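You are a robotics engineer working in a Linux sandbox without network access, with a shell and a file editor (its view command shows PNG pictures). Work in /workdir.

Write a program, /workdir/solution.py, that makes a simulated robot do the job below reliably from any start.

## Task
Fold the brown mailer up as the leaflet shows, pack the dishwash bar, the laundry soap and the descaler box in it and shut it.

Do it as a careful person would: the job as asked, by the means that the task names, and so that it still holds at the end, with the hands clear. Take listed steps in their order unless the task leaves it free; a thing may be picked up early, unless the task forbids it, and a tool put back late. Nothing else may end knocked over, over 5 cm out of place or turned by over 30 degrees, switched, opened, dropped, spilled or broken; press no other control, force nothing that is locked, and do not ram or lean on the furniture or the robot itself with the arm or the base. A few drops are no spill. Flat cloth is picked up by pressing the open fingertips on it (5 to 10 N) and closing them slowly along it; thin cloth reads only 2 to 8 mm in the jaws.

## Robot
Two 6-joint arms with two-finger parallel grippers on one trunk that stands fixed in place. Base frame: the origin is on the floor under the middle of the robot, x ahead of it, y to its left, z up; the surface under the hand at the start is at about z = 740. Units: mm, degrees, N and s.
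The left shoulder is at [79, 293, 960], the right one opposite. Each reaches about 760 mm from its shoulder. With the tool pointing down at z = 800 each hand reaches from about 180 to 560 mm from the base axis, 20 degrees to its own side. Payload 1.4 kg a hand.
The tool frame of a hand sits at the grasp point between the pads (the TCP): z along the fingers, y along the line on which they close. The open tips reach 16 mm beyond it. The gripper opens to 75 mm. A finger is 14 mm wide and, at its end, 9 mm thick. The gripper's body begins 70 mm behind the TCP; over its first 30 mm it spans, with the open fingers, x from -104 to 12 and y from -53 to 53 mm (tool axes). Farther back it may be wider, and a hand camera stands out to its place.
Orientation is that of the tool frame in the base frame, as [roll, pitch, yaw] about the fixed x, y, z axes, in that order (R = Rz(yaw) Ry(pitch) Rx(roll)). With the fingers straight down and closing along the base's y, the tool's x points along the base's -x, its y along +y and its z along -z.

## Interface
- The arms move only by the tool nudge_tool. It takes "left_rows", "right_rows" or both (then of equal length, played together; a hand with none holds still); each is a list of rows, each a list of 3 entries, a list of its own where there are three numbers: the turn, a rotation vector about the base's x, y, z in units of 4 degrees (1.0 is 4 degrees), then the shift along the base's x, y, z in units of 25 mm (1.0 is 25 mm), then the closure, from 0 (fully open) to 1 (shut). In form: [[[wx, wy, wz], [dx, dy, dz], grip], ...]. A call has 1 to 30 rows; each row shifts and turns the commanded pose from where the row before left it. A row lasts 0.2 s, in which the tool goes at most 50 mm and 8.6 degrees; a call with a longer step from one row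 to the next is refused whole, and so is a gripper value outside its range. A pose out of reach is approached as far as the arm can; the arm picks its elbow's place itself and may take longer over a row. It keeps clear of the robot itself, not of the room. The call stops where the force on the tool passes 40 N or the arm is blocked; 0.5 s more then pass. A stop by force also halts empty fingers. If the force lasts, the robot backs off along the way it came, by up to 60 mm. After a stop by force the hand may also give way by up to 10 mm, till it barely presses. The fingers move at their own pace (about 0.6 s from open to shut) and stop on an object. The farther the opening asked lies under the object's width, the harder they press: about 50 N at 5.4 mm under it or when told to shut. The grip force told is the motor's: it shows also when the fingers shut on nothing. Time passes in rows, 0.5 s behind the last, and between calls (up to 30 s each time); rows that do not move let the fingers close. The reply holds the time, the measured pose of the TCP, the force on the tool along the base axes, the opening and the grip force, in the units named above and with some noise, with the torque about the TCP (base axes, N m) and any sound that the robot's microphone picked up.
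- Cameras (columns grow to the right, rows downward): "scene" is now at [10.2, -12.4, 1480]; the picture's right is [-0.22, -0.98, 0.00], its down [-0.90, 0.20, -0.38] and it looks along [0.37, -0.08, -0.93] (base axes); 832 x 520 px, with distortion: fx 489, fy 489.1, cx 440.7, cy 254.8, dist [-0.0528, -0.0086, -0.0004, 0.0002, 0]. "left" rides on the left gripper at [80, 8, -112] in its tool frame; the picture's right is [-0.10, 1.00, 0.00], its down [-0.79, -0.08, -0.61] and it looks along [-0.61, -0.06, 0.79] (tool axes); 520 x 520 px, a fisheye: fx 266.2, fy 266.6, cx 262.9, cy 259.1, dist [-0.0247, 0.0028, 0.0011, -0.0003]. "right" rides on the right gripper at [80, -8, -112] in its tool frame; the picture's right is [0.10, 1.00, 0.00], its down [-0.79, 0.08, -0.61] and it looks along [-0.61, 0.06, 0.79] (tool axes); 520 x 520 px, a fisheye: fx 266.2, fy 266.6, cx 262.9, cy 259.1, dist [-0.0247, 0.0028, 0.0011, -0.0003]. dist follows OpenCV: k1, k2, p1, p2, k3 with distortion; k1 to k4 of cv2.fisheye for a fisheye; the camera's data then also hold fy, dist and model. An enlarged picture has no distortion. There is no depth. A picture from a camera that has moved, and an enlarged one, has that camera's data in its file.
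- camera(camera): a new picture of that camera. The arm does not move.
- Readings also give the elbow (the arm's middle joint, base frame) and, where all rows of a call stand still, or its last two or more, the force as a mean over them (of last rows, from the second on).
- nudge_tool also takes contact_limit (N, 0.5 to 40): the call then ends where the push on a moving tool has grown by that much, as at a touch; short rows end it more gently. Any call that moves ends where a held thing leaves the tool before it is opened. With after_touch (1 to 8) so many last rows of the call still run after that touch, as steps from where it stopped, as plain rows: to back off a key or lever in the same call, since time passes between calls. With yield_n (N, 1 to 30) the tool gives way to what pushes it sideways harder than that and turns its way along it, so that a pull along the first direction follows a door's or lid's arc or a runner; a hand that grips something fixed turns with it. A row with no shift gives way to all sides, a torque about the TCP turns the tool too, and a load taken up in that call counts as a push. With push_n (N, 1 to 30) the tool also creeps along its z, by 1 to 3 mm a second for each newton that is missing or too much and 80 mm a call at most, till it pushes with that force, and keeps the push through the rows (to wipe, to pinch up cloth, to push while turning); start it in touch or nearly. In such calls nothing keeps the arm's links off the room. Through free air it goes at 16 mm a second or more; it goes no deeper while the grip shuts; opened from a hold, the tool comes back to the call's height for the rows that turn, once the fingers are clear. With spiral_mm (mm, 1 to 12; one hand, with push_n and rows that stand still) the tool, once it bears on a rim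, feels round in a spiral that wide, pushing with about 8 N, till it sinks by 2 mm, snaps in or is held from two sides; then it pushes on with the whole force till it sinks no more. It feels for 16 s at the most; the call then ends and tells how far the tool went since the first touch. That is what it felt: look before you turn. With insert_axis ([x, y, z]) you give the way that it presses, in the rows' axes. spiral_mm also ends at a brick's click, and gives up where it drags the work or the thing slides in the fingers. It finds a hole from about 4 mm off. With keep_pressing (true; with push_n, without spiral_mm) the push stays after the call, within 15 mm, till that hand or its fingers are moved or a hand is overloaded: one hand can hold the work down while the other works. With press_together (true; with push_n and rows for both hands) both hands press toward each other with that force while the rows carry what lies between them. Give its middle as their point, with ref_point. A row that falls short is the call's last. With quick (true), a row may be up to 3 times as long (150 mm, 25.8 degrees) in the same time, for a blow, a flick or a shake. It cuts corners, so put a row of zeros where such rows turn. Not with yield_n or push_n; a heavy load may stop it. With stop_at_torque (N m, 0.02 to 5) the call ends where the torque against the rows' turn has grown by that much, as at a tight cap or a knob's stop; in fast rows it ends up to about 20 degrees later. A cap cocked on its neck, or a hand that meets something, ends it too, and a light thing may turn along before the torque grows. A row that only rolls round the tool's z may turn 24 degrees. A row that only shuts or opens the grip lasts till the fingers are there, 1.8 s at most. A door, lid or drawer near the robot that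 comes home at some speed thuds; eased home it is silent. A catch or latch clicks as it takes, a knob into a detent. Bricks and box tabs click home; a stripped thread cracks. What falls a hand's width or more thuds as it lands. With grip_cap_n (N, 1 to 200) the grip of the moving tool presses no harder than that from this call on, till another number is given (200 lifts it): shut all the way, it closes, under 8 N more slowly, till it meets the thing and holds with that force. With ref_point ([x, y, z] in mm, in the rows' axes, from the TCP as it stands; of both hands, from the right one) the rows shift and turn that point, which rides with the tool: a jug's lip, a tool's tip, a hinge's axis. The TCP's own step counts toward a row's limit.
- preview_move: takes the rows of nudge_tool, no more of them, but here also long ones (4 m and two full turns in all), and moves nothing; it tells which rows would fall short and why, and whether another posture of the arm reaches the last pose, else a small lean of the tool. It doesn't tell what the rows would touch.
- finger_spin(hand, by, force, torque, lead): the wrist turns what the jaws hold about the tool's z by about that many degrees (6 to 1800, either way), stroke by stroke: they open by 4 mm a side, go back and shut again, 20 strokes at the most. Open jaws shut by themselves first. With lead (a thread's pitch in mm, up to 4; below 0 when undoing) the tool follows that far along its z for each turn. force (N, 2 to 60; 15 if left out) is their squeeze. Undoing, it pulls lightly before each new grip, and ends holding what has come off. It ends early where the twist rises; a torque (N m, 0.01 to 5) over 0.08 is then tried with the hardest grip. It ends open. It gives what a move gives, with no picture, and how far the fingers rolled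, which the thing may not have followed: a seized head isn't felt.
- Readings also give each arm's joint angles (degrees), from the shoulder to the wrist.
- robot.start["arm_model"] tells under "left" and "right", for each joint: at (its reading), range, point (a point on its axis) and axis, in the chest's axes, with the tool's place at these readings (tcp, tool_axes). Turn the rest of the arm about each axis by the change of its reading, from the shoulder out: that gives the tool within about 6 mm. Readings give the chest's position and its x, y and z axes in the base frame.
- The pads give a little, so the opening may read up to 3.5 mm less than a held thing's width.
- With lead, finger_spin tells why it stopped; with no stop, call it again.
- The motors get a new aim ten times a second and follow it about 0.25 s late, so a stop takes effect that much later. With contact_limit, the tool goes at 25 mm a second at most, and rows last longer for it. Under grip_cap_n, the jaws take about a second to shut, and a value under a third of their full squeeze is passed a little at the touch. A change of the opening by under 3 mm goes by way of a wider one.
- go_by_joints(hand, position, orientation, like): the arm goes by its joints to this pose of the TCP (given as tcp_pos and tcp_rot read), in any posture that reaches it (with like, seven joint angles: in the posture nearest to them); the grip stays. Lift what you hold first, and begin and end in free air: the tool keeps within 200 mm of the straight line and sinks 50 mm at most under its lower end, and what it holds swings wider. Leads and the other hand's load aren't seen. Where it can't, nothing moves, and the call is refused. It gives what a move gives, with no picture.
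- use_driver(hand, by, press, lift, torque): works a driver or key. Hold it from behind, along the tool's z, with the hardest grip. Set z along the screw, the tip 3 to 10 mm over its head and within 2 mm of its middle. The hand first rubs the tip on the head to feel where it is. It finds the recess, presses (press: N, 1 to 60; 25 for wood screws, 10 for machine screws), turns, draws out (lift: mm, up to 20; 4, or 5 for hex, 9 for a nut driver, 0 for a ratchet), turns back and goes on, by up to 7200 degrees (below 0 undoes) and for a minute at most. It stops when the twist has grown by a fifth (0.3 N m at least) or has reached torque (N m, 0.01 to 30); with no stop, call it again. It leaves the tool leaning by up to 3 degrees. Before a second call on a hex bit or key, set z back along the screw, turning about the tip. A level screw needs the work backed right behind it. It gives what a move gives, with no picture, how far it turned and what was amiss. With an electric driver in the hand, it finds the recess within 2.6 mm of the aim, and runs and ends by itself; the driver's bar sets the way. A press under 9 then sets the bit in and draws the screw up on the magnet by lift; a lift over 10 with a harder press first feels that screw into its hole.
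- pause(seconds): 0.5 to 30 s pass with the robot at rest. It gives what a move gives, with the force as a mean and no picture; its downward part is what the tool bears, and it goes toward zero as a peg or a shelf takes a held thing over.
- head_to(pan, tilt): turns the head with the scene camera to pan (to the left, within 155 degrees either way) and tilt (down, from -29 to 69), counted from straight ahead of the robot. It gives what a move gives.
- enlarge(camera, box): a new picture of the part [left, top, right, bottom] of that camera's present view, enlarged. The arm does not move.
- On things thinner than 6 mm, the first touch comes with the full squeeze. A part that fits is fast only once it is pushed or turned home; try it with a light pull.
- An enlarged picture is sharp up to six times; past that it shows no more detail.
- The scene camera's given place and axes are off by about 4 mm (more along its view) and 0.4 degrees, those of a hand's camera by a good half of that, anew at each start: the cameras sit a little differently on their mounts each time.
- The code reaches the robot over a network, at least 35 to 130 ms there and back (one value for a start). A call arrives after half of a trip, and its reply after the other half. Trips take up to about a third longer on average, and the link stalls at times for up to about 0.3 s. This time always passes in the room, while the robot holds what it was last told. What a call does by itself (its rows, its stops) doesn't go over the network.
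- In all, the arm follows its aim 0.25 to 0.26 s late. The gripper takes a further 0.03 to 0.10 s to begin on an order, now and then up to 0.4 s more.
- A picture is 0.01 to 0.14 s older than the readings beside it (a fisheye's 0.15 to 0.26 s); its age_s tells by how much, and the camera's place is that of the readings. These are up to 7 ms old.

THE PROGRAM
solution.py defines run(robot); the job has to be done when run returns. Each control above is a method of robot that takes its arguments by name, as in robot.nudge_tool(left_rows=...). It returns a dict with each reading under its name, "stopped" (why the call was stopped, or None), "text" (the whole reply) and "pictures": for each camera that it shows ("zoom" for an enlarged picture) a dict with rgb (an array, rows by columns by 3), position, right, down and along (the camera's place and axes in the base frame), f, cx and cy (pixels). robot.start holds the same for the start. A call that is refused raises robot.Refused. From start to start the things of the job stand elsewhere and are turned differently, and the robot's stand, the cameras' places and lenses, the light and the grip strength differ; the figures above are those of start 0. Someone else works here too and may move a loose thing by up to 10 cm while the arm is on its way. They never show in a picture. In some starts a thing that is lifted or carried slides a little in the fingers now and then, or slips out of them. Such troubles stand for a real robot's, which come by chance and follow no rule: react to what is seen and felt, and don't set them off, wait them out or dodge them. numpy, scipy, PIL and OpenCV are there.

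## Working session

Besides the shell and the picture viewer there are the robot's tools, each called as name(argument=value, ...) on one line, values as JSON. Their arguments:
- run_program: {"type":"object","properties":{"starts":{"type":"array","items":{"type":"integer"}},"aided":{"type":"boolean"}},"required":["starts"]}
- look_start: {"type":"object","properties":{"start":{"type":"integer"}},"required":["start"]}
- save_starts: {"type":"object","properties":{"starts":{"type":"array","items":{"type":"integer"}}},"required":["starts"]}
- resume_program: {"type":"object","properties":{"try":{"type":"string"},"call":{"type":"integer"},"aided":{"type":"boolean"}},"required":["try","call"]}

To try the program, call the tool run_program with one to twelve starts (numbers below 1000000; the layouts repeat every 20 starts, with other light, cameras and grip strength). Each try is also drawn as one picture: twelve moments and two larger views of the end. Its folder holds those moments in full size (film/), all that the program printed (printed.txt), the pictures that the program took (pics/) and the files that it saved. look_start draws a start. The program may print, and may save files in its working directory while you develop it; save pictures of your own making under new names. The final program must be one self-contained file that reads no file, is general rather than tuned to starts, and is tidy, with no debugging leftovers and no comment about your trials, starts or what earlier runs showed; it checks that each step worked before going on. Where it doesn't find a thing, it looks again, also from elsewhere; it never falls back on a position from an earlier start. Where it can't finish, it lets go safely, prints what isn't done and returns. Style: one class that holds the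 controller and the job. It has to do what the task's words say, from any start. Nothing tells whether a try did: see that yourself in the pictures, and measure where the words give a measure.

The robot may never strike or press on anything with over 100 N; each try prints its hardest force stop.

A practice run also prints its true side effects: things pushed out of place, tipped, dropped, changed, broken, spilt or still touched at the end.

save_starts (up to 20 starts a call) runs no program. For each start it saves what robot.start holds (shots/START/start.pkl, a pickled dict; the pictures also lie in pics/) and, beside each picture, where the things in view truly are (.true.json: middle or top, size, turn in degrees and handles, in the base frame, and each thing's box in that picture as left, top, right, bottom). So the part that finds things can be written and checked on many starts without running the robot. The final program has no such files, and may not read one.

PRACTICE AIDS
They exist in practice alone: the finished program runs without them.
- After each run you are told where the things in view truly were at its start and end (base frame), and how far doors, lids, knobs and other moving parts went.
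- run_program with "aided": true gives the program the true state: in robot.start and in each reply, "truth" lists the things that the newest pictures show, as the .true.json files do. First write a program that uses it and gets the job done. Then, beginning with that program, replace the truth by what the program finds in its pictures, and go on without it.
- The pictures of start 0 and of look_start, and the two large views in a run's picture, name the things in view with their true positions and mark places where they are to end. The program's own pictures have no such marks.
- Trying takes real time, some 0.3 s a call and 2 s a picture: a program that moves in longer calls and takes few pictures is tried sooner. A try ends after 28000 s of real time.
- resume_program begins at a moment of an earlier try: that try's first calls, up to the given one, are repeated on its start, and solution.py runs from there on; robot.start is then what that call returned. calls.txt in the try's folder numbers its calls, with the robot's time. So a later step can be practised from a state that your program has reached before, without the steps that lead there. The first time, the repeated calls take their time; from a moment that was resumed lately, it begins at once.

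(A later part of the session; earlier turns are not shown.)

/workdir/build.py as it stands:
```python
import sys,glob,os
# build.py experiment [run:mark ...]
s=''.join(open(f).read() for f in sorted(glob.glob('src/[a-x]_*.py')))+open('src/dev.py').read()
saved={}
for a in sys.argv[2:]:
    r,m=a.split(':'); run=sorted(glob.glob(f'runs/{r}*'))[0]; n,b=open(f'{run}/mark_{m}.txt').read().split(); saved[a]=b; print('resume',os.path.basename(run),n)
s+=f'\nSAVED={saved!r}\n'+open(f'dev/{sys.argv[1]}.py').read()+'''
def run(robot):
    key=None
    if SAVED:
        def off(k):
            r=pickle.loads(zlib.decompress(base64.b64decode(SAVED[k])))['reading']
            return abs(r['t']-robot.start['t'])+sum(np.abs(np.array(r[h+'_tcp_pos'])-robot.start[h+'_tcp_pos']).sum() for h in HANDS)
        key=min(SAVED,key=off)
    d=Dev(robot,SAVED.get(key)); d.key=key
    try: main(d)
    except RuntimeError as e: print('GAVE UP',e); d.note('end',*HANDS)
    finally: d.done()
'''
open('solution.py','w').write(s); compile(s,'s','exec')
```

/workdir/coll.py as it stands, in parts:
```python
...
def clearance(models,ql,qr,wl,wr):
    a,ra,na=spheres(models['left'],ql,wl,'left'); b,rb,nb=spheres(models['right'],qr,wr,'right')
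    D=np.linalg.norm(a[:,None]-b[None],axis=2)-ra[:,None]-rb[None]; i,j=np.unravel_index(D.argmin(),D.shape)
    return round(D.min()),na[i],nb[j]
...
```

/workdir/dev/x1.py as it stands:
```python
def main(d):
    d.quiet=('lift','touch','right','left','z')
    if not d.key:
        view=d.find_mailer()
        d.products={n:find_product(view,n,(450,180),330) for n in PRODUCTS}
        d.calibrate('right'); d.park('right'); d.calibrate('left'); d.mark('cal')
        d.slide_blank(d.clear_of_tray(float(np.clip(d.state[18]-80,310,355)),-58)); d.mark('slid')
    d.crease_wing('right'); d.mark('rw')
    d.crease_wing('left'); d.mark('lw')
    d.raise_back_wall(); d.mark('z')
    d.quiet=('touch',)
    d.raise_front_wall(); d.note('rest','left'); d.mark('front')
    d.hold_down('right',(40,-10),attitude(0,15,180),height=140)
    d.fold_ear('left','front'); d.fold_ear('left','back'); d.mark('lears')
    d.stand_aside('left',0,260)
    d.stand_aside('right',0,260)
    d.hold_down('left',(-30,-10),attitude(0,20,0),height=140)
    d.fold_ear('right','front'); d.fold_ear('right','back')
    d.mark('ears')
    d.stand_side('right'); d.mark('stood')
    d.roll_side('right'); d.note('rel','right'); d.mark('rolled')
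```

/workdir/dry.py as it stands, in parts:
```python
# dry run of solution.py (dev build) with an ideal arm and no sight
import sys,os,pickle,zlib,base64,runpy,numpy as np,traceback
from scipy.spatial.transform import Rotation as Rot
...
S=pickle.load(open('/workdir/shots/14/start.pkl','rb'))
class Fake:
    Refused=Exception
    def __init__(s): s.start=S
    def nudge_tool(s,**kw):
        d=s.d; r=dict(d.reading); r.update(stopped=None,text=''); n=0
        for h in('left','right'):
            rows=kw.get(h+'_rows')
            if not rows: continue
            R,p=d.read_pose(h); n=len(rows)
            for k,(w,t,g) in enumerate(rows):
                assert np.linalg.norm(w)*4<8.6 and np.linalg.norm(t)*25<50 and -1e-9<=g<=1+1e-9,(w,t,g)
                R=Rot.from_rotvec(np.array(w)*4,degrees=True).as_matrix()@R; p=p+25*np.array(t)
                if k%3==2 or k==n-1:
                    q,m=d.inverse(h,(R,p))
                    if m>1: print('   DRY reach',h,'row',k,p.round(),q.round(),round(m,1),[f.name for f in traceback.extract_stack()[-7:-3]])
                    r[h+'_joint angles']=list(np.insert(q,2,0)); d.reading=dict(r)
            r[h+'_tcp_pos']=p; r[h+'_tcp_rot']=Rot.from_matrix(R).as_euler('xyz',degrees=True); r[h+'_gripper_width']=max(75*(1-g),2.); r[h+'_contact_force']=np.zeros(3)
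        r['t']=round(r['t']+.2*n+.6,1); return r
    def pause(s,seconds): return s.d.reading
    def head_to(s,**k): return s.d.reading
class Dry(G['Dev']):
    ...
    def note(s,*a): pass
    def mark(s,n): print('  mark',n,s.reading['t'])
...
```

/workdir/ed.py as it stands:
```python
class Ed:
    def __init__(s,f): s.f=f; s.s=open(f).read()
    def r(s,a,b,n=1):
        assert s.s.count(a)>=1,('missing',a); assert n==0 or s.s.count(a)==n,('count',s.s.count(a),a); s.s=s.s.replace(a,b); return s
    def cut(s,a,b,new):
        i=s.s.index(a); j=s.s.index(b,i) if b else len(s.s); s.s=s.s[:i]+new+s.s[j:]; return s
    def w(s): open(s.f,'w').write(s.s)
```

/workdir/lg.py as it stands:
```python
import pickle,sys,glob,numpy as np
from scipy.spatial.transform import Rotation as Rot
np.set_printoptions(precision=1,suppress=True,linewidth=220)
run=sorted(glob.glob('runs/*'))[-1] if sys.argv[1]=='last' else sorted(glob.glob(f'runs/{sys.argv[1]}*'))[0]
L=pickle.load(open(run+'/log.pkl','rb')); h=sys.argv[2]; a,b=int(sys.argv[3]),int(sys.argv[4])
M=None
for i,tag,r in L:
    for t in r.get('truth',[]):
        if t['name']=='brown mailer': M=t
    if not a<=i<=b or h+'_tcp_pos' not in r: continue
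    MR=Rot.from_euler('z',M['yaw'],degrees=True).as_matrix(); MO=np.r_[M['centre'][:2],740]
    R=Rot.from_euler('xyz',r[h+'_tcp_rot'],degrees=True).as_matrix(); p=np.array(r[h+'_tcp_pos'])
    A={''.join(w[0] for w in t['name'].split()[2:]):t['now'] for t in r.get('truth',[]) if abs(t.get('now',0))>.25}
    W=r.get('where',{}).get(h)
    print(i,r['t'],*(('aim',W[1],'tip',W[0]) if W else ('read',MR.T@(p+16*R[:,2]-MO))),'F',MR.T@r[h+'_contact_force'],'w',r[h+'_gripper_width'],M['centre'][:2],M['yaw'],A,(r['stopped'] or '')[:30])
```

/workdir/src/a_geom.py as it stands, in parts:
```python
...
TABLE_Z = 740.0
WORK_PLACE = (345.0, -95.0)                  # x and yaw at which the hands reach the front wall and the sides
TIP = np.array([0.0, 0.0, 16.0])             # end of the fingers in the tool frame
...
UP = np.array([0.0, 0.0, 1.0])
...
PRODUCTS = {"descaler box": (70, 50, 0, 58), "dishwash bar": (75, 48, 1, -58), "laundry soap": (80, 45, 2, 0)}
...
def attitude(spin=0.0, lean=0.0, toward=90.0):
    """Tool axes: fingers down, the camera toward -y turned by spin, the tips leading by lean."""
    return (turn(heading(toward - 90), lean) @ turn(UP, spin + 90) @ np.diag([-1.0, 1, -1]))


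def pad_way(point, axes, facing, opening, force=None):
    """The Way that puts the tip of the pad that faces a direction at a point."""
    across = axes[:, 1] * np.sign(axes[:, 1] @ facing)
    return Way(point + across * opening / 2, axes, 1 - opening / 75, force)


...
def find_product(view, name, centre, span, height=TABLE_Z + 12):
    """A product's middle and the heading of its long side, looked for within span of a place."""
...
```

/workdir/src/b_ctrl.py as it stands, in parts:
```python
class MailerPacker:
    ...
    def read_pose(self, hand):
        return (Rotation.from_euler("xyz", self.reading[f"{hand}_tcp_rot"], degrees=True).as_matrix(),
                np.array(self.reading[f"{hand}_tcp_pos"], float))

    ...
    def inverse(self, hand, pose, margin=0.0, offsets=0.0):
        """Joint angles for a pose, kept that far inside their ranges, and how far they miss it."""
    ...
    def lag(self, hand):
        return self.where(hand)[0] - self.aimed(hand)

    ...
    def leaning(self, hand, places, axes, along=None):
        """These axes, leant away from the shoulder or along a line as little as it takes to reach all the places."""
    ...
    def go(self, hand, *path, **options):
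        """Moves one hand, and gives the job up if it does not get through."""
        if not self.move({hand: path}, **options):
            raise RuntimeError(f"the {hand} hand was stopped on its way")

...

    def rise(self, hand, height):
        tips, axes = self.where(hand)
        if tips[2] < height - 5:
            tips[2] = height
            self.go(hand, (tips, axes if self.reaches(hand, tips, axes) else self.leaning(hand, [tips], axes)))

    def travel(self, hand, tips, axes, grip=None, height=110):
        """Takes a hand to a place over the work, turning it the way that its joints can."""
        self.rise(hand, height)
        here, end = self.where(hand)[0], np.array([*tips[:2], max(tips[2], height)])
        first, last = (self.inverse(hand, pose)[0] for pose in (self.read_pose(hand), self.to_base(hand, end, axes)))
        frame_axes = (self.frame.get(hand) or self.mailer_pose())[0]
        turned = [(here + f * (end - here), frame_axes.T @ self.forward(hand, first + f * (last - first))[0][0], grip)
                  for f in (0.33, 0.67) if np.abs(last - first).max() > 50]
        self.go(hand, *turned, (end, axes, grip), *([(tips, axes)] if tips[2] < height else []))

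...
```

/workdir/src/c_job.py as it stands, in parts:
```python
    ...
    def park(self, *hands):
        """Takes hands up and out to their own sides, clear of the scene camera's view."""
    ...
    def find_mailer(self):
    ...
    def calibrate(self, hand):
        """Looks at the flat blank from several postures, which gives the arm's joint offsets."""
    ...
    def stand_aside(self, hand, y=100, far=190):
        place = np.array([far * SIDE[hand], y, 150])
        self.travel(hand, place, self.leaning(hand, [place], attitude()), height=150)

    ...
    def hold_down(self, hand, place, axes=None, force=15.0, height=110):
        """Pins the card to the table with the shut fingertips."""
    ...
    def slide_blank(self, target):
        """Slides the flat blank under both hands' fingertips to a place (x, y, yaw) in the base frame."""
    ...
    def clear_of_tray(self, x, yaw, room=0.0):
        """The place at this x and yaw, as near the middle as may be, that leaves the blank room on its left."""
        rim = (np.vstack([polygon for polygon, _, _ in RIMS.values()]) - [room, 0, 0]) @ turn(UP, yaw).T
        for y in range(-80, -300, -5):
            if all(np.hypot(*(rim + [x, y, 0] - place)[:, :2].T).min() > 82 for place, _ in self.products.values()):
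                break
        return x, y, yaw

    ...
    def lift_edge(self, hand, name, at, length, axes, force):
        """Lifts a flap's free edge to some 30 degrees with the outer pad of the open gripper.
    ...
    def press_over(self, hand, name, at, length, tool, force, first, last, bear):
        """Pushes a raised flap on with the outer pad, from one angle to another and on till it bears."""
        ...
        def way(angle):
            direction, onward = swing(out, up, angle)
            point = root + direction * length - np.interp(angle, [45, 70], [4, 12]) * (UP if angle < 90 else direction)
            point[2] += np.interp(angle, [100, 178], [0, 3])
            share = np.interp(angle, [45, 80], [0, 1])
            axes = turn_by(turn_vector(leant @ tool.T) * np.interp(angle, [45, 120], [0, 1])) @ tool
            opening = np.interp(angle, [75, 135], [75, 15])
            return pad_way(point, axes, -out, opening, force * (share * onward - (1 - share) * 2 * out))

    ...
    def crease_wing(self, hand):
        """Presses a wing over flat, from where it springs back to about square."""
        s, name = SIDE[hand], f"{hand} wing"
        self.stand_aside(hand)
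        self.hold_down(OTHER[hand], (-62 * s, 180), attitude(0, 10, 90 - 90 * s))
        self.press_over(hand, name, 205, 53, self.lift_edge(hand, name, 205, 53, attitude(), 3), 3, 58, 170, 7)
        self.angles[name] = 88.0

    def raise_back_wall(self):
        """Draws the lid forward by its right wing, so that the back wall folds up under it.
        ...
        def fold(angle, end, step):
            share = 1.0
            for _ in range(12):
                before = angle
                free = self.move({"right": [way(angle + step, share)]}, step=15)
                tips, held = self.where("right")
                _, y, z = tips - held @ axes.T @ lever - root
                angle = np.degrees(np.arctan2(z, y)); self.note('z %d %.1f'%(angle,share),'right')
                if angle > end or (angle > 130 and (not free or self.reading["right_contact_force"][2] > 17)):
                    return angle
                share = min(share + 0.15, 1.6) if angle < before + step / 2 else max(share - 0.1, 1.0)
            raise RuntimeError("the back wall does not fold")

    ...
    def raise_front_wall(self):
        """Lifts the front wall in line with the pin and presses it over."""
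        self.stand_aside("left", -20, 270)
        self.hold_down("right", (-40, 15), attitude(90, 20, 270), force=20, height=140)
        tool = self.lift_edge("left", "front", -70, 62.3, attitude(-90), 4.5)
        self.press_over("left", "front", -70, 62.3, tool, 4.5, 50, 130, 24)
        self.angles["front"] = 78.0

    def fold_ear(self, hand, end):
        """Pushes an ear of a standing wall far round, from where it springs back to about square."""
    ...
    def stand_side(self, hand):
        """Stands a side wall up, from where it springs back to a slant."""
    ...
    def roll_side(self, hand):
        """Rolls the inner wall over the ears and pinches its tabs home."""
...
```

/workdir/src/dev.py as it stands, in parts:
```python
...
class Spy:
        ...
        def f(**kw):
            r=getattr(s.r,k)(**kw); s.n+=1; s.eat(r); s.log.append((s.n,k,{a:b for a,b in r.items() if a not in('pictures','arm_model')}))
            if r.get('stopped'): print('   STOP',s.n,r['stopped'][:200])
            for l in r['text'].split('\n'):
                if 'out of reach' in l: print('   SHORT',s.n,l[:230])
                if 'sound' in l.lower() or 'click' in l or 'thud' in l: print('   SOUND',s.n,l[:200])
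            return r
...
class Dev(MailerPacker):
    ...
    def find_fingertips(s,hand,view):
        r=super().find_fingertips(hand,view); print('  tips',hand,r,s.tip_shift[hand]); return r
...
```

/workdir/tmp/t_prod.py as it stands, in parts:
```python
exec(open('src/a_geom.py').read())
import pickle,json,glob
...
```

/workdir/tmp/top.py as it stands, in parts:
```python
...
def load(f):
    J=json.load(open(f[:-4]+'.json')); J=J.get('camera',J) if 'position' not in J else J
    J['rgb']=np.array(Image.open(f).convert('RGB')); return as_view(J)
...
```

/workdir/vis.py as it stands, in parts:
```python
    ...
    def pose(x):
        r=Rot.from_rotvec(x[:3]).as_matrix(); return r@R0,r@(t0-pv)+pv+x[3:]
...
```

```bash
cd /workdir && python3 - <<'E'
from ed import Ed
e=Ed('src/c_job.py')
e.r("opening = np.interp(angle, [75, 135], [75, 15])","opening = np.interp(angle, [35, 75, 135], [75, 35, 15])")
e.r("self.hold_down(\"right\", (-40, 15), attitude(90, 20, 270), force=20, height=140)","self.hold_down(\"right\", (-45, 28), attitude(90, 25, 225), force=20, height=140)")
e.r('''tool = self.lift_edge("left", "front", -70, 62.3, attitude(-90), 4.5)
        self.press_over("left", "front", -70, 62.3, tool, 4.5, 50, 130, 24)''','''tool = self.lift_edge("left", "front", -60, 62.3, attitude(-90, 18, 0), 4.5)
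        self.press_over("left", "front", -60, 62.3, tool, 4.5, 50, 130, 20)''')
e.r('self.angles["front"] = 78.0','self.angles["front"] = 70.0')
e.w()
e=Ed('dry.py')
e.r("import sys,os","import coll,sys,os")
e.cut("        for h in('left','right'):\n            rows","        r['t']=",'''        n=len(kw.get('left_rows') or kw['right_rows']); pose={h:d.read_pose(h) for h in('left','right')}; worst=(999,); bad={}
        for k in range(n):
            for h in pose:
                rows=kw.get(h+'_rows')
                if not rows: continue
                R,p=pose[h]; w,t,g=rows[k]
                assert np.linalg.norm(w)*4<8.6 and np.linalg.norm(t)*25<50 and -1e-9<=g<=1+1e-9,(w,t,g)
                R=Rot.from_rotvec(np.array(w)*4,degrees=True).as_matrix()@R; p=p+25*np.array(t); pose[h]=R,p
                if k%2==1 or k==n-1:
                    q,m=d.inverse(h,(R,p))
                    if m>1: bad[h]=('row',k,p.round(),q.round(),round(m,1))
                    r[h+'_joint angles']=list(np.insert(q,2,0)); d.reading=dict(r)
                r[h+'_tcp_pos']=p; r[h+'_tcp_rot']=Rot.from_matrix(R).as_euler('xyz',degrees=True); r[h+'_gripper_width']=max(75*(1-g),2.); r[h+'_contact_force']=np.zeros(3)
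            if k%2==1 or k==n-1: worst=min(worst,coll.clearance(S['arm_model'],*[np.array(r[h+'_joint angles'])[coll.J] for h in pose],*[r[h+'_gripper_width'] for h in pose])+(k,))
        where=[f.name for f in traceback.extract_stack() if f.name not in('<module>','main','go','move','send','f','nudge_tool')]
        if bad: print('   DRY reach',bad,where)
        if worst[0]<LIMIT: print('   DRY near',worst,where)
''')
e.r("class Fake:","LIMIT=int(sys.argv[1]) if len(sys.argv)>1 else 32\nclass Fake:")
e.w()
E
python3 build.py x1 051_start17:slid 051_start14:slid && python3 dry.py
```

```text
resume 051_start17 40
resume 051_start14 30
dry 051_start17:slid
  mark rw 78.4
  mark lw 106.6
  mark z 141.2
   DRY near (20, 'j5', 'fore', 9) ['raise_front_wall', 'lift_edge', 'travel']
   DRY near (31, 'fin', 'body', 0) ['raise_front_wall', 'press_over']
   DRY near (28, 'fin', 'body', 0) ['raise_front_wall', 'press_over']
   DRY near (27, 'fin', 'body', 0) ['raise_front_wall', 'press_over']
   DRY near (24, 'body', 'body', 0) ['raise_front_wall', 'press_over']
   DRY near (21, 'body', 'body', 0) ['raise_front_wall', 'press_over']
   DRY near (19, 'body', 'body', 0) ['raise_front_wall', 'press_over']
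   DRY near (17, 'body', 'body', 0) ['raise_front_wall', 'press_over']
   DRY near (17, 'body', 'body', 0) ['raise_front_wall', 'press_over']
   DRY near (18, 'body', 'body', 0) ['raise_front_wall', 'press_over']
   DRY near (27, 'body', 'body', 1) ['raise_front_wall', 'press_over']
   DRY near (9, 'j5', 'fore', 1) ['raise_front_wall', 'press_over', 'rise']
  mark front 178.2
   DRY near (25, 'body', 'body', 1) ['hold_down', 'travel', 'rise']
   DRY near (6, 'body', 'body', 9) ['hold_down', 'travel']
   DRY near (-2, 'j5', 'j4', 7) ['fold_ear']
   DRY near (-4, 'j5', 'j4', 0) ['fold_ear']
   DRY near (4, 'j5', 'j4', 1) ['fold_ear']
  mark lears 212.6
   DRY near (20, 'body', 'slant', 7) ['fold_ear']
   DRY near (18, 'body', 'slant', 0) ['fold_ear']
   DRY near (28, 'body', 'slant', 1) ['fold_ear']
   DRY near (24, 'j5', 'cam', 0) ['fold_ear']
  mark ears 246.6
   DRY near (27, 'j5', 'slant', 11) ['stand_side']
  mark stood 267.4
  mark rolled 284.6
dry 051_start14:slid
  mark rw 69.0
  mark lw 97.4
  mark z 132.6
   DRY near (28, 'j5', 'fore', 11) ['raise_front_wall', 'lift_edge', 'travel']
   DRY near (31, 'body', 'body', 0) ['raise_front_wall', 'press_over']
   DRY near (27, 'body', 'body', 0) ['raise_front_wall', 'press_over']
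   DRY near (24, 'body', 'body', 0) ['raise_front_wall', 'press_over']
   DRY near (21, 'body', 'body', 0) ['raise_front_wall', 'press_over']
   DRY near (18, 'body', 'body', 0) ['raise_front_wall', 'press_over']
   DRY near (17, 'body', 'body', 0) ['raise_front_wall', 'press_over']
   DRY near (16, 'body', 'body', 0) ['raise_front_wall', 'press_over']
   DRY near (17, 'body', 'body', 0) ['raise_front_wall', 'press_over']
   DRY near (18, 'body', 'body', 0) ['raise_front_wall', 'press_over']
   DRY near (23, 'body', 'body', 1) ['raise_front_wall', 'press_over']
   DRY near (15, 'j5', 'fore', 1) ['raise_front_wall', 'press_over', 'rise']
  mark front 170.0
   DRY near (22, 'body', 'body', 1) ['hold_down', 'travel', 'rise']
   DRY near (11, 'body', 'body', 5) ['hold_down', 'travel']
   DRY near (13, 'j5', 'j4', 7) ['fold_ear']
   DRY near (8, 'j5', 'j4', 0) ['fold_ear']
   DRY near (21, 'j5', 'j4', 1) ['fold_ear']
  mark lears 204.2
   DRY near (27, 'body', 'slant', 7) ['fold_ear']
   DRY near (24, 'body', 'slant', 0) ['fold_ear']
  mark ears 238.0
  mark stood 258.8
  mark rolled 276.0
```

```bash
cd /workdir && python3 - <<'E'
from ed import Ed
e=Ed('src/c_job.py')
e.r('''        self.go(hand, (tips + 5 * out + 25 * UP, axes), step=25)
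        self.rise(hand, 90)''','''        self.go(hand, (tips + 5 * out + 20 * UP, axes), (root + 35 * out + 85 * UP, axes), step=25)''')
e.r('''self.travel(hand, pad_way(edge + 7 * out + 50 * UP, tool, -out, 75).tips, tool, 0.0, 80)''','''self.travel(hand, pad_way(edge + 7 * out + 50 * UP, tool, -out, 75).tips, tool, 0.0, 80)''')
e.r('self.stand_aside("left", -20, 270)','self.stand_aside("left", -70, 250)')
e.r('attitude(90, 25, 225), force=20','attitude(90, 28, 225), force=20')
e.r('''        self.angles["front"] = 70.0''','''        self.angles["front"] = 70.0
        self.stand_aside("left", -70, 230)''')
e.w()
open('dev/x1.py','w').write('''def main(d):
    d.quiet=('lift','touch','right','left','z','rest','carry')
    if not d.key:
        view=d.find_mailer()
        d.products={n:find_product(view,n,(450,180),330) for n in PRODUCTS}
        d.calibrate('right'); d.park('right'); d.calibrate('left')
        d.slide_blank(d.clear_of_tray(float(np.clip(d.state[18]-80,310,355)),-58)); d.mark('slid')
    if not d.key or d.key.endswith('slid'):
        d.crease_wing('right')
        d.crease_wing('left')
        d.raise_back_wall(); d.mark('z')
    d.quiet=('touch',)
    d.raise_front_wall(); d.note('rest','left'); d.mark('front')
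    d.hold_down('right',(85,-15),attitude(0,20,150),height=140)
    d.fold_ear('left','front'); d.fold_ear('left','back'); d.mark('lears')
    d.stand_aside('left',0)
    d.stand_aside('right',0,230)
    d.hold_down('left',(-70,-15),attitude(0,20,30),height=140)
    d.fold_ear('right','front'); d.fold_ear('right','back')
    d.mark('ears')
    d.stand_side('right'); d.mark('stood')
    d.roll_side('right'); d.note('rel','right'); d.mark('rolled')
''')
E
python3 build.py x1 051_start17:z 051_start14:z && python3 dry.py
```

```text
resume 051_start17 113
resume 051_start14 104
dry 051_start17:z
   DRY near (30, 'body', 'body', 0) ['raise_front_wall', 'press_over']
   DRY near (27, 'body', 'body', 0) ['raise_front_wall', 'press_over']
   DRY near (25, 'body', 'body', 0) ['raise_front_wall', 'press_over']
   DRY near (24, 'body', 'body', 0) ['raise_front_wall', 'press_over']
   DRY near (24, 'body', 'body', 0) ['raise_front_wall', 'press_over']
   DRY near (25, 'body', 'body', 0) ['raise_front_wall', 'press_over']
  mark front 189.4
  mark lears 220.6
  mark ears 253.8
  mark stood 274.6
  mark rolled 291.8
dry 051_start14:z
   DRY near (28, 'body', 'body', 0) ['raise_front_wall', 'press_over']
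   DRY near (26, 'body', 'body', 0) ['raise_front_wall', 'press_over']
   DRY near (24, 'body', 'body', 0) ['raise_front_wall', 'press_over']
   DRY near (23, 'body', 'body', 0) ['raise_front_wall', 'press_over']
   DRY near (24, 'body', 'body', 0) ['raise_front_wall', 'press_over']
   DRY near (25, 'body', 'body', 0) ['raise_front_wall', 'press_over']
   DRY near (27, 'body', 'body', 0) ['raise_front_wall', 'press_over']
  mark front 187.6
  mark lears 218.6
  mark ears 251.6
  mark stood 272.4
  mark rolled 289.6
```

```bash
cd /workdir && python3 - <<'E'
from ed import Ed
e=Ed('src/dev.py')
e.r("        print('  look',s.robot.n,camera,f['found']","        if 'look' not in s.quiet: print('  look',s.robot.n,camera,f['found']")
e.r("r=super().find_fingertips(hand,view); print('  tips',hand,r,s.tip_shift[hand]); return r","r=super().find_fingertips(hand,view)\n        if not r: print('  tips',hand,r)\n        return r")
e.w()
Ed('dev/x1.py').r("d.quiet=('lift',","d.quiet=('look','lift',").w()
E
python3 build.py x1
```

```text
(no output)
```

run_program(starts=[14,17], aided=true)

```text
start 14: the program ran to its end; ended at 165 s after 111 calls; force stops 1, the hardest at 42 N; side effects: parcel is still touched; picture: runs/052_start14/film.png
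truly, at the start (base frame, mm): brown mailer middle [324.0, -141.0, 741.0], turned -85.0 degrees; dishwash bar middle [511.0, 231.0, 752.0], turned 101.0 degrees; brown mailer inside top [328.0, -141.0, 743.0], turned -85.0 degrees; laundry soap middle [428.0, 210.0, 752.0], turned 104.0 degrees; descaler box middle [346.0, 190.0, 752.0], turned 107.0 degrees; brown mailer left outer wall middle [312.0, -2.0, 741.0], turned to 0.0 degrees (shut 90.0, open 0.0); brown mailer back wall middle [422.0, -132.0, 741.0], turned to -0.0 degrees (shut 90.0, open 0.0); brown mailer front wall middle [227.0, -150.0, 741.0], turned to 0.0 degrees (shut 90.0, open 0.0); brown mailer left wall top middle [309.0, 33.0, 741.0], turned to 0.0 degrees (shut 90.0, open 0.0); brown mailer left back ear middle [409.0, 2.0, 741.0], turned to 0.0 degrees (shut 90.0, open 0.0); brown mailer left front ear middle [216.0, -15.0, 741.0], turned to -0.0 degrees (shut 90.0, open 0.0); bath cleaner card middle [246.0, 574.0, 778.0], turned -90.0 degrees; shelf divider middle [310.0, 397.0, 775.0], turned 0.0 degrees; brown mailer left inner wall middle [306.0, 67.0, 741.0], turned to 0.0 degrees (shut 90.0, open 0.0); shelf divider middle [360.0, 397.0, 775.0], turned 0.0 degrees; brown mailer right outer wall middle [336.0, -280.0, 741.0], turned to 0.0 degrees (shut 90.0, open 0.0)
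truly, at the end (base frame, mm): brown mailer middle [319.0, -144.0, 741.0], turned -95.0 degrees; dishwash bar middle [511.0, 231.0, 752.0], turned 101.0 degrees; brown mailer inside top [323.0, -144.0, 743.0], turned -95.0 degrees; brown mailer back wall middle [402.0, -151.0, 769.0], turned to 58.6 degrees (shut 90.0, open 0.0); brown mailer front wall middle [222.0, -135.0, 742.0], turned to 0.2 degrees (shut 90.0, open 0.0); brown mailer left front ear middle [234.0, -1.0, 742.0], turned to 0.0 degrees (shut 90.0, open 0.0); brown mailer left outer wall middle [331.0, -4.0, 741.0], turned to 0.0 degrees (shut 90.0, open 0.0); brown mailer left back ear middle [413.0, -17.0, 767.0], turned to -0.9 degrees (shut 90.0, open 0.0); brown mailer lid middle [482.0, -158.0, 790.0], turned to -63.0 degrees (shut 90.0, open 0.0); brown mailer left wall top middle [334.0, 30.0, 742.0], turned to 0.0 degrees (shut 90.0, open 0.0); brown mailer left lid wing middle [494.0, -63.0, 814.0], turned to 92.5 degrees (shut 90.0, open 0.0); brown mailer right outer wall middle [307.0, -283.0, 742.0], turned to 0.1 degrees (shut 90.0, open 0.0); brown mailer right back ear middle [390.0, -285.0, 767.0], turned to -0.9 degrees (shut 90.0, open 0.0); brown mailer left inner wall middle [337.0, 65.0, 742.0], turned to -0.0 degrees (shut 90.0, open 0.0); brown mailer right lid wing middle [477.0, -255.0, 814.0], turned to 89.3 degrees (shut 90.0, open 0.0); brown mailer right front ear middle [211.0, -270.0, 742.0], turned to 0.0 degrees (shut 90.0, open 0.0)
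truly, parts that move: brown mailer left outer wall turns from 90 (shut) to 0 (open) degrees: 0 at the start, 0 to 0.3 on the way, 0 at the end; brown mailer back wall turns from 90 (shut) to 0 (open) degrees: -0 at the start, -0.1 to 139.7 on the way, 58.6 at the end; brown mailer front wall turns from 90 (shut) to 0 (open) degrees: 0 at the start, 0 to 0.2 on the way, 0.2 at the end; brown mailer left wall top turns from 90 (shut) to 0 (open) degrees: 0 at the start, 0 to 0 on the way, 0 at the end; brown mailer left back ear turns from 90 (shut) to 0 (open) degrees: 0 at the start, -7.4 to 0.3 on the way, -0.9 at the end; brown mailer left front ear turns from 90 (shut) to 0 (open) degrees: -0 at the start, -0 to -0 on the way, 0 at the end; brown mailer left inner wall turns from 90 (shut) to 0 (open) degrees: 0 at the start, 0 to 0 on the way, -0 at the end; brown mailer right outer wall turns from 90 (shut) to 0 (open) degrees: 0 at the start, 0 to 0.2 on the way, 0.1 at the end
MARK slid 30 t 42.7 [[319.0, -123.0, 742.0] -62.0  ]
   STOP 98 stopped in row 3 (right hand): the force on the tool passed its limit at 42 N (the readings are from after the stop); the commanded pose is now the measured one
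MARK z 103 t 148.9 [[319.0, -144.0, 742.0] -95.0  bw=59 rlw=89 l=-63 llw=92?]
  look 110 left 107 0.91 chg [-6.3  2.5  1.1 -0.3  0.   0.1] M [ 313.5 -145.5  -94.9] rw=91 lw=92 b=58 l=-62 f=2
   SHORT 111 left hand out of reach, approached as far as the arm can: row 1 (row 1: the arm would meet the robot's body; short by 39.0 mm and 0.0 degrees)
GAVE UP the left hand was stopped on its way
111 end l:[-58.1 -91.4  48. ] lag[0. 0. 0.] F[-0. -0.  2.] w74.6 r:[-35.8  19.1  -2.7] lag[  1. -27.  11.] F[ 0.  4. 33.] w0.1 [[319.0, -144.0, 741.0] -95.0  bw=59 rlw=89? l=-63 llw=92]

start 17: the program ran to its end; ended at 83 s after 64 calls; force stops 0; side effects: parcel lid is still touched; picture: runs/052_start17/film.png
truly, at the start (base frame, mm): brown mailer middle [333.0, -169.0, 741.0], turned -89.0 degrees; dishwash bar middle [358.0, 175.0, 752.0], turned -110.0 degrees; brown mailer inside top [337.0, -169.0, 743.0], turned -89.0 degrees; laundry soap middle [439.0, 151.0, 752.0], turned -107.0 degrees; descaler box middle [520.0, 127.0, 752.0], turned -103.0 degrees; brown mailer back wall middle [431.0, -168.0, 741.0], turned to -0.0 degrees (shut 90.0, open 0.0); brown mailer front wall middle [235.0, -170.0, 741.0], turned to 0.0 degrees (shut 90.0, open 0.0); brown mailer right outer wall middle [334.0, -309.0, 741.0], turned to 0.0 degrees (shut 90.0, open 0.0); brown mailer right back ear middle [431.0, -303.0, 741.0], turned to 0.0 degrees (shut 90.0, open 0.0); brown mailer right wall top middle [335.0, -344.0, 741.0], turned to 0.0 degrees (shut 90.0, open 0.0); brown mailer left outer wall middle [331.0, -29.0, 741.0], turned to 0.0 degrees (shut 90.0, open 0.0); brown mailer right front ear middle [238.0, -305.0, 741.0], turned to 0.0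 degrees (shut 90.0, open 0.0); brown mailer left inner wall middle [330.0, 40.0, 741.0], turned to 0.0 degrees (shut 90.0, open 0.0); brown mailer left back ear middle [428.0, -33.0, 741.0], turned to 0.0 degrees (shut 90.0, open 0.0); brown mailer lid middle [527.0, -167.0, 741.0], turned to -0.0 degrees (shut 90.0, open 0.0); brown mailer left wall top middle [331.0, 6.0, 741.0], turned to 0.0 degrees (shut 90.0, open 0.0)
truly, at the end (base frame, mm): brown mailer middle [319.0, -193.0, 742.0], turned -61.0 degrees; dishwash bar middle [358.0, 175.0, 752.0], turned -110.0 degrees; brown mailer inside top [323.0, -191.0, 743.0], turned -61.0 degrees; laundry soap middle [439.0, 151.0, 752.0], turned -107.0 degrees; descaler box middle [520.0, 127.0, 752.0], turned -103.0 degrees; brown mailer right lid wing middle [537.0, -180.0, 765.0], turned to 92.0 degrees (shut 90.0, open 0.0); brown mailer left lid wing middle [431.0, 8.0, 742.0], turned to 0.2 degrees (shut 90.0, open 0.0); brown mailer lid middle [489.0, -98.0, 741.0], turned to 0.0 degrees (shut 90.0, open 0.0); brown mailer back wall middle [405.0, -145.0, 741.0], turned to -0.0 degrees (shut 90.0, open 0.0); brown mailer left back ear middle [337.0, -28.0, 742.0], turned to 0.1 degrees (shut 90.0, open 0.0); brown mailer right back ear middle [470.0, -263.0, 742.0], turned to 0.1 degrees (shut 90.0, open 0.0); brown mailer tuck flap middle [569.0, -52.0, 742.0], turned to 0.1 degrees (shut 90.0, open 0.0); brown mailer left outer wall middle [251.0, -71.0, 742.0], turned to 0.0 degrees (shut 90.0, open 0.0); picking tray middle [439.0, 151.0, 745.0], turned -107.0 degrees; brown mailer right outer wall middle [388.0, -315.0, 742.0], turned to 0.0 degrees (shut 90.0, open 0.0); brown mailer right wall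 top middle [406.0, -345.0, 742.0], turned to -0.0 degrees (shut 90.0, open 0.0)
truly, parts that move: brown mailer back wall turns from 90 (shut) to 0 (open) degrees: -0 at the start, -0 to -0 on the way, -0 at the end; brown mailer front wall turns from 90 (shut) to 0 (open) degrees: 0 at the start, 0 to 0 on the way, 0 at the end; brown mailer right outer wall turns from 90 (shut) to 0 (open) degrees: 0 at the start, 0 to 0 on the way, 0 at the end; brown mailer right back ear turns from 90 (shut) to 0 (open) degrees: 0 at the start, 0 to 0.1 on the way, 0.1 at the end; brown mailer right wall top turns from 90 (shut) to 0 (open) degrees: 0 at the start, 0 to 0 on the way, -0 at the end; brown mailer left outer wall turns from 90 (shut) to 0 (open) degrees: 0 at the start, 0 to 0 on the way, 0 at the end; brown mailer right front ear turns from 90 (shut) to 0 (open) degrees: 0 at the start, 0 to 0 on the way, 0 at the end; brown mailer left inner wall turns from 90 (shut) to 0 (open) degrees: 0 at the start, 0 to 0 on the way, -0 at the end
MARK slid 40 t 51.1 [[319.0, -192.0, 742.0] -60.0  ]
   SHORT 64 right hand out of reach, approached as far as the arm can: row 5 (row 5: the arm can't take that pose from this posture; short by 11.0 mm and 0.0 degrees)
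GAVE UP the right hand was stopped on its way
64 end l:[-65.4 176.9  -2.2] lag[18. -4. 14.] F[-0. -1. 15.] w0.0 r:[108.8 215.4  68.4] lag[0. 0. 0.] F[-0. -1.  1.] w15.2 [[319.0, -193.0, 742.0] -61.0  rlw=92]
```

```bash
cd /workdir && python3 - <<'E'
import json,glob
for k in range(20):
    T={}
    for f in glob.glob(f'shots/{k}/pics/*.true.json'):
        for t in json.load(open(f))['things']: T[t['name']]=t
    M=T.get('brown mailer',{})
    o=[(n,t.get('centre'),t.get('size'),t.get('yaw'),t.get('tilt')) for n,t in T.items() if 'leaf' in n or 'sheet' in n or 'instr' in n or 'sign' in n]
    d=[t['centre'][:2] for n,t in T.items() if n=='shelf divider']
    print(k,M.get('centre'),M.get('yaw'),o,d[:1],[n for n in T if not n.startswith('brown') and n not in('dishwash bar','laundry soap','descaler box','shelf divider','picking tray','divider holder')])
E
python3 lg.py 052_start14 right 88 103; ls tmp/rect.py; cat tmp/rect.py | head -30
```

```text
0 [272.0, -117.0, 741.0] -77.0 [] [[410.0, 347.0]] []
1 [221.0, -178.0, 741.0] -94.0 [] [] []
2 [325.0, -84.0, 741.0] -100.0 [] [[410.0, 397.0]] []
3 [286.0, -107.0, 741.0] -83.0 [] [] []
4 [285.0, -275.0, 741.0] -74.0 [] [[460.0, 347.0]] ['bath cleaner card']
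5 [302.0, -256.0, 741.0] -55.0 [] [[460.0, 347.0]] ['bath cleaner card', 'floor wash card']
6 [282.0, -136.0, 741.0] -116.0 [] [] []
7 [284.0, -142.0, 741.0] -83.0 [] [] []
8 [235.0, -159.0, 741.0] -92.0 [] [[260.0, 447.0]] []
9 [383.0, -268.0, 741.0] -71.0 [] [[460.0, 347.0]] ['bath cleaner card', 'floor wash card']
10 [306.0, -153.0, 741.0] -72.0 [] [[460.0, 447.0]] []
11 [285.0, -186.0, 741.0] -88.0 [] [[360.0, 397.0]] ['bath cleaner card']
12 [376.0, -54.0, 741.0] -97.0 [] [[460.0, 447.0]] ['bath cleaner card', 'floor wash card', 'card holder']
13 [332.0, -106.0, 741.0] -83.0 [] [[460.0, 397.0]] []
14 [324.0, -141.0, 741.0] -85.0 [] [[360.0, 397.0]] ['bath cleaner card']
15 [320.0, -86.0, 741.0] -61.0 [] [[360.0, 447.0]] []
16 [271.0, -28.0, 741.0] -122.0 [] [[260.0, 447.0]] []
17 [333.0, -169.0, 741.0] -89.0 [] [] []
18 [266.0, -117.0, 741.0] -72.0 [] [] []
19 [432.0, -200.0, 741.0] -97.0 [] [[410.0, 297.0]] ['bath cleaner card', 'floor wash card']
88 129.3 aim [ 98.6 157.   35.4] tip [ 99.1 165.9  31.1] F [-0.1  6.  -6.2] w 2.1 [325.0, -127.0] -65.0 {'rlw': 89.5, 'bw': 13.2, 'rbe': 0.3, 'l': -6.0, 'lbe': 0.3} 
89 130.4 aim [ 98.2 140.9  51.7] tip [ 99.1 159.3  48.5] F [-0.1  7.1 -9.3] w 2.1 [325.0, -127.0] -65.0 {'rlw': 89.1, 'bw': 25.9, 'rbe': 0.3, 'l': -12.9, 'lbe': 0.3} 
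90 131.4 aim [ 97.5 121.8  61.4] tip [ 99.2 150.8  60.4] F [ 0.5  6.9 -6.1] w 2.1 [324.0, -128.0] -65.0 {'rlw': 89.4, 'bw': 38.6, 'rbe': 0.3, 'l': -24.8, 'lbe': 0.3} 
91 132.5 aim [ 96.9 101.2  68.8] tip [ 99.8 139.6  69.6] F [-0.8  8.  -5.6] w 2.1 [324.0, -128.0] -65.0 {'rlw': 89.5, 'bw': 50.8, 'rbe': 0.3, 'l': -36.5, 'lbe': 0.3} 
92 133.6 aim [96.4 82.8 73.9] tip [100.1 127.3  77.2] F [ 0.5 10.7 -3.7] w 2.1 [324.0, -128.0] -66.0 {'rlw': 89.5, 'bw': 63.0, 'rbe': 0.3, 'l': -47.9, 'lbe': 0.3} 
93 134.6 aim [95.9 64.4 75.9] tip [100.  113.5  81.9] F [-1.  10.8  0.1] w 2.1 [324.0, -128.0] -66.0 {'rlw': 89.4, 'bw': 75.6, 'rbe': 0.3, 'l': -59.6, 'lbe': 0.3} 
94 135.7 aim [95.3 45.3 75. ] tip [99.2 95.6 83.1] F [-0.7  8.1  8.9] w 2.1 [324.0, -128.0] -66.0 {'rlw': 89.2, 'bw': 91.8, 'rbe': 0.3, 'l': -75.8, 'lbe': 0.3} 
95 136.8 aim [95.  31.7 68.6] tip [98.6 65.  73.6] F [-0.2  6.6  1.1] w 2.1 [324.0, -128.0] -66.0 {'rlw': 89.0, 'bw': 122.7, 'rbe': 0.3, 'l': -107.7, 'llw': 92.6, 'lbe': 0.3} 
96 138.9 aim [95.  31.7 68.6] tip [96.7 47.  71. ] F [-0.6  1.8  5.7] w 2.1 [304.0, -135.0] -66.0 {'rlw': 88.9, 'rbe': 0.3, 'l': -111.9, 'bw': 122.5, 'llw': 92.5, 'lbe': 0.3} 
97 139.9 aim [94.  14.4 56.5] tip [96.3 31.6 64.6] F [-0.6  0.6 16.7] w 2.1 [304.0, -135.0] -66.0 {'rlw': 88.8, 'rbe': -2.9, 'l': -119.5, 'llw': 92.5, 'bw': 138.5, 'lbe': -2.9} 
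98 141.2 aim [96.1 35.3 65.7] tip [96.1 35.3 65.7] F [ 0.2 -2.4 13.6] w 2.1 [306.0, -135.0] -66.0 {'rlw': 88.1, 'rbe': -7.4, 'l': -118.9, 'llw': 92.5, 'bw': 139.7, 'lbe': -7.4} stopped in row 3 (right hand):
99 144.3 aim [ 98.7 128.8  76. ] tip [ 97.2 116.3  68.4] F [-0.5 -5.4  1. ] w 2.1 [305.0, -136.0] -65.0 {'rlw': 89.3, 'rbe': -0.9, 'l': -61.5, 'bw': 63.9, 'lbe': -0.9, 'llw': 92.5} 
100 146.1 aim [174.7  76.1  71. ] tip [172.   64.8  63.5] F [-0.5  1.8  0.4] w 2.1 [320.0, -144.0] -95.0 {'rlw': 89.4, 'rbe': -0.9, 'l': -52.4, 'bw': 58.5} 
101 147.5 aim [102.6 118.6  62.6] tip [107.5 109.6  55.7] F [ 0.1 -0.8 -0.1] w 29.9 [319.0, -144.0] -95.0 {'rlw': 89.3, 'rbe': -0.9, 'l': -63.0, 'bw': 58.6} 
102 148.9 aim [107.5 109.6 170. ] tip [112.5  99.6 161.4] F [-0.5  0.2 -1.2] w 29.9 [319.0, -144.0] -95.0 {'rlw': 89.3, 'rbe': -0.9, 'l': -63.0, 'bw': 58.6, 'lbe': -0.9} 
tmp/rect.py
import sys; sys.path.insert(0,'.')
from tools import *
s=3
yaw=np.radians(-97.1);ex=np.array([np.cos(yaw),np.sin(yaw),0]);ey=np.array([-np.sin(yaw),np.cos(yaw),0])
O=np.array([432,-200,743.])
X,Y=np.meshgrid(np.arange(-260,260,1/s),np.arange(340,-150,-1/s))
P=O+X[...,None]*ex+Y[...,None]*ey
out=np.zeros(X.shape+(3,),np.uint8)
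for n in [11,12,13,14,15,16,17]:
    c=load(f'runs/003_start19/pics/{n:03d}_zoom.png')
    uv=proj(c,P).astype(np.float32)
    im=cv2.remap(c['rgb'],uv[...,0],uv[...,1],cv2.INTER_CUBIC)
    ok=(uv[...,0]>2)&(uv[...,0]<c['rgb'].shape[1]-3)&(uv[...,1]>2)&(uv[...,1]<c['rgb'].shape[0]-3)
    out[ok]=im[ok]
out=np.clip(out*1.5,0,255).astype(np.uint8)
for x in range(-250,251,50):
    cv2.line(out,((x+260)*s,0),((x+260)*s,15),(255,0,0),1);cv2.putText(out,str(x),((x+260)*s-15,30),0,.5,(255,0,0))
for y in range(-150,341,50):
    cv2.line(out,(0,(340-y)*s),(15,(340-y)*s),(255,0,0),1);cv2.putText(out,str(y),(18,(340-y)*s+4),0,.5,(255,0,0))
Image.fromarray(out).save('tmp/rect.png')
```

```bash
cd /workdir && python3 - <<'E'
from ed import Ed
e=Ed('src/b_ctrl.py')
e.cut("    def rise(self","    def travel(",'''    def rise(self, hand, height):
        """Takes a hand straight up into free air, where it is known to stand at its aim."""
        tips, axes = self.where(hand)
        if tips[2] < height - 5:
            tips[2] = height
            self.go(hand, (tips, self.leaning(hand, [tips], axes)))
        if np.linalg.norm(self.lag(hand)) > 3:
            self.aim[hand] = self.read_pose(hand)

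''')
e.w()
e=Ed('src/c_job.py')
e.r('''        self.go(hand, (tips + 5 * out + 20 * UP, axes), (root + 35 * out + 85 * UP, axes), step=25)''','''        clear = root + 30 * out + 85 * UP
        self.go(hand, (tips + 5 * out + 20 * UP, axes), (clear, self.leaning(hand, [clear], axes)), step=25)''')
e.r('self.reading["right_contact_force"][2] > 17','self.reading["right_contact_force"][2] > 12')
e.w()
Ed('src/a_geom.py').r('WORK_PLACE = (345.0, -95.0)','WORK_PLACE = (360.0, -95.0)').w()
E
python3 build.py x1 051_start17:slid 051_start14:slid && python3 dry.py 22 && python3 build.py x1
```

```text
resume 051_start17 40
resume 051_start14 30
dry 051_start17:slid
  mark z 140.8
  mark front 182.2
  mark lears 213.4
  mark ears 246.6
  mark stood 267.4
  mark rolled 284.6
dry 051_start14:slid
  mark z 132.0
  mark front 173.8
  mark lears 204.8
  mark ears 237.8
  mark stood 258.6
  mark rolled 275.8
```

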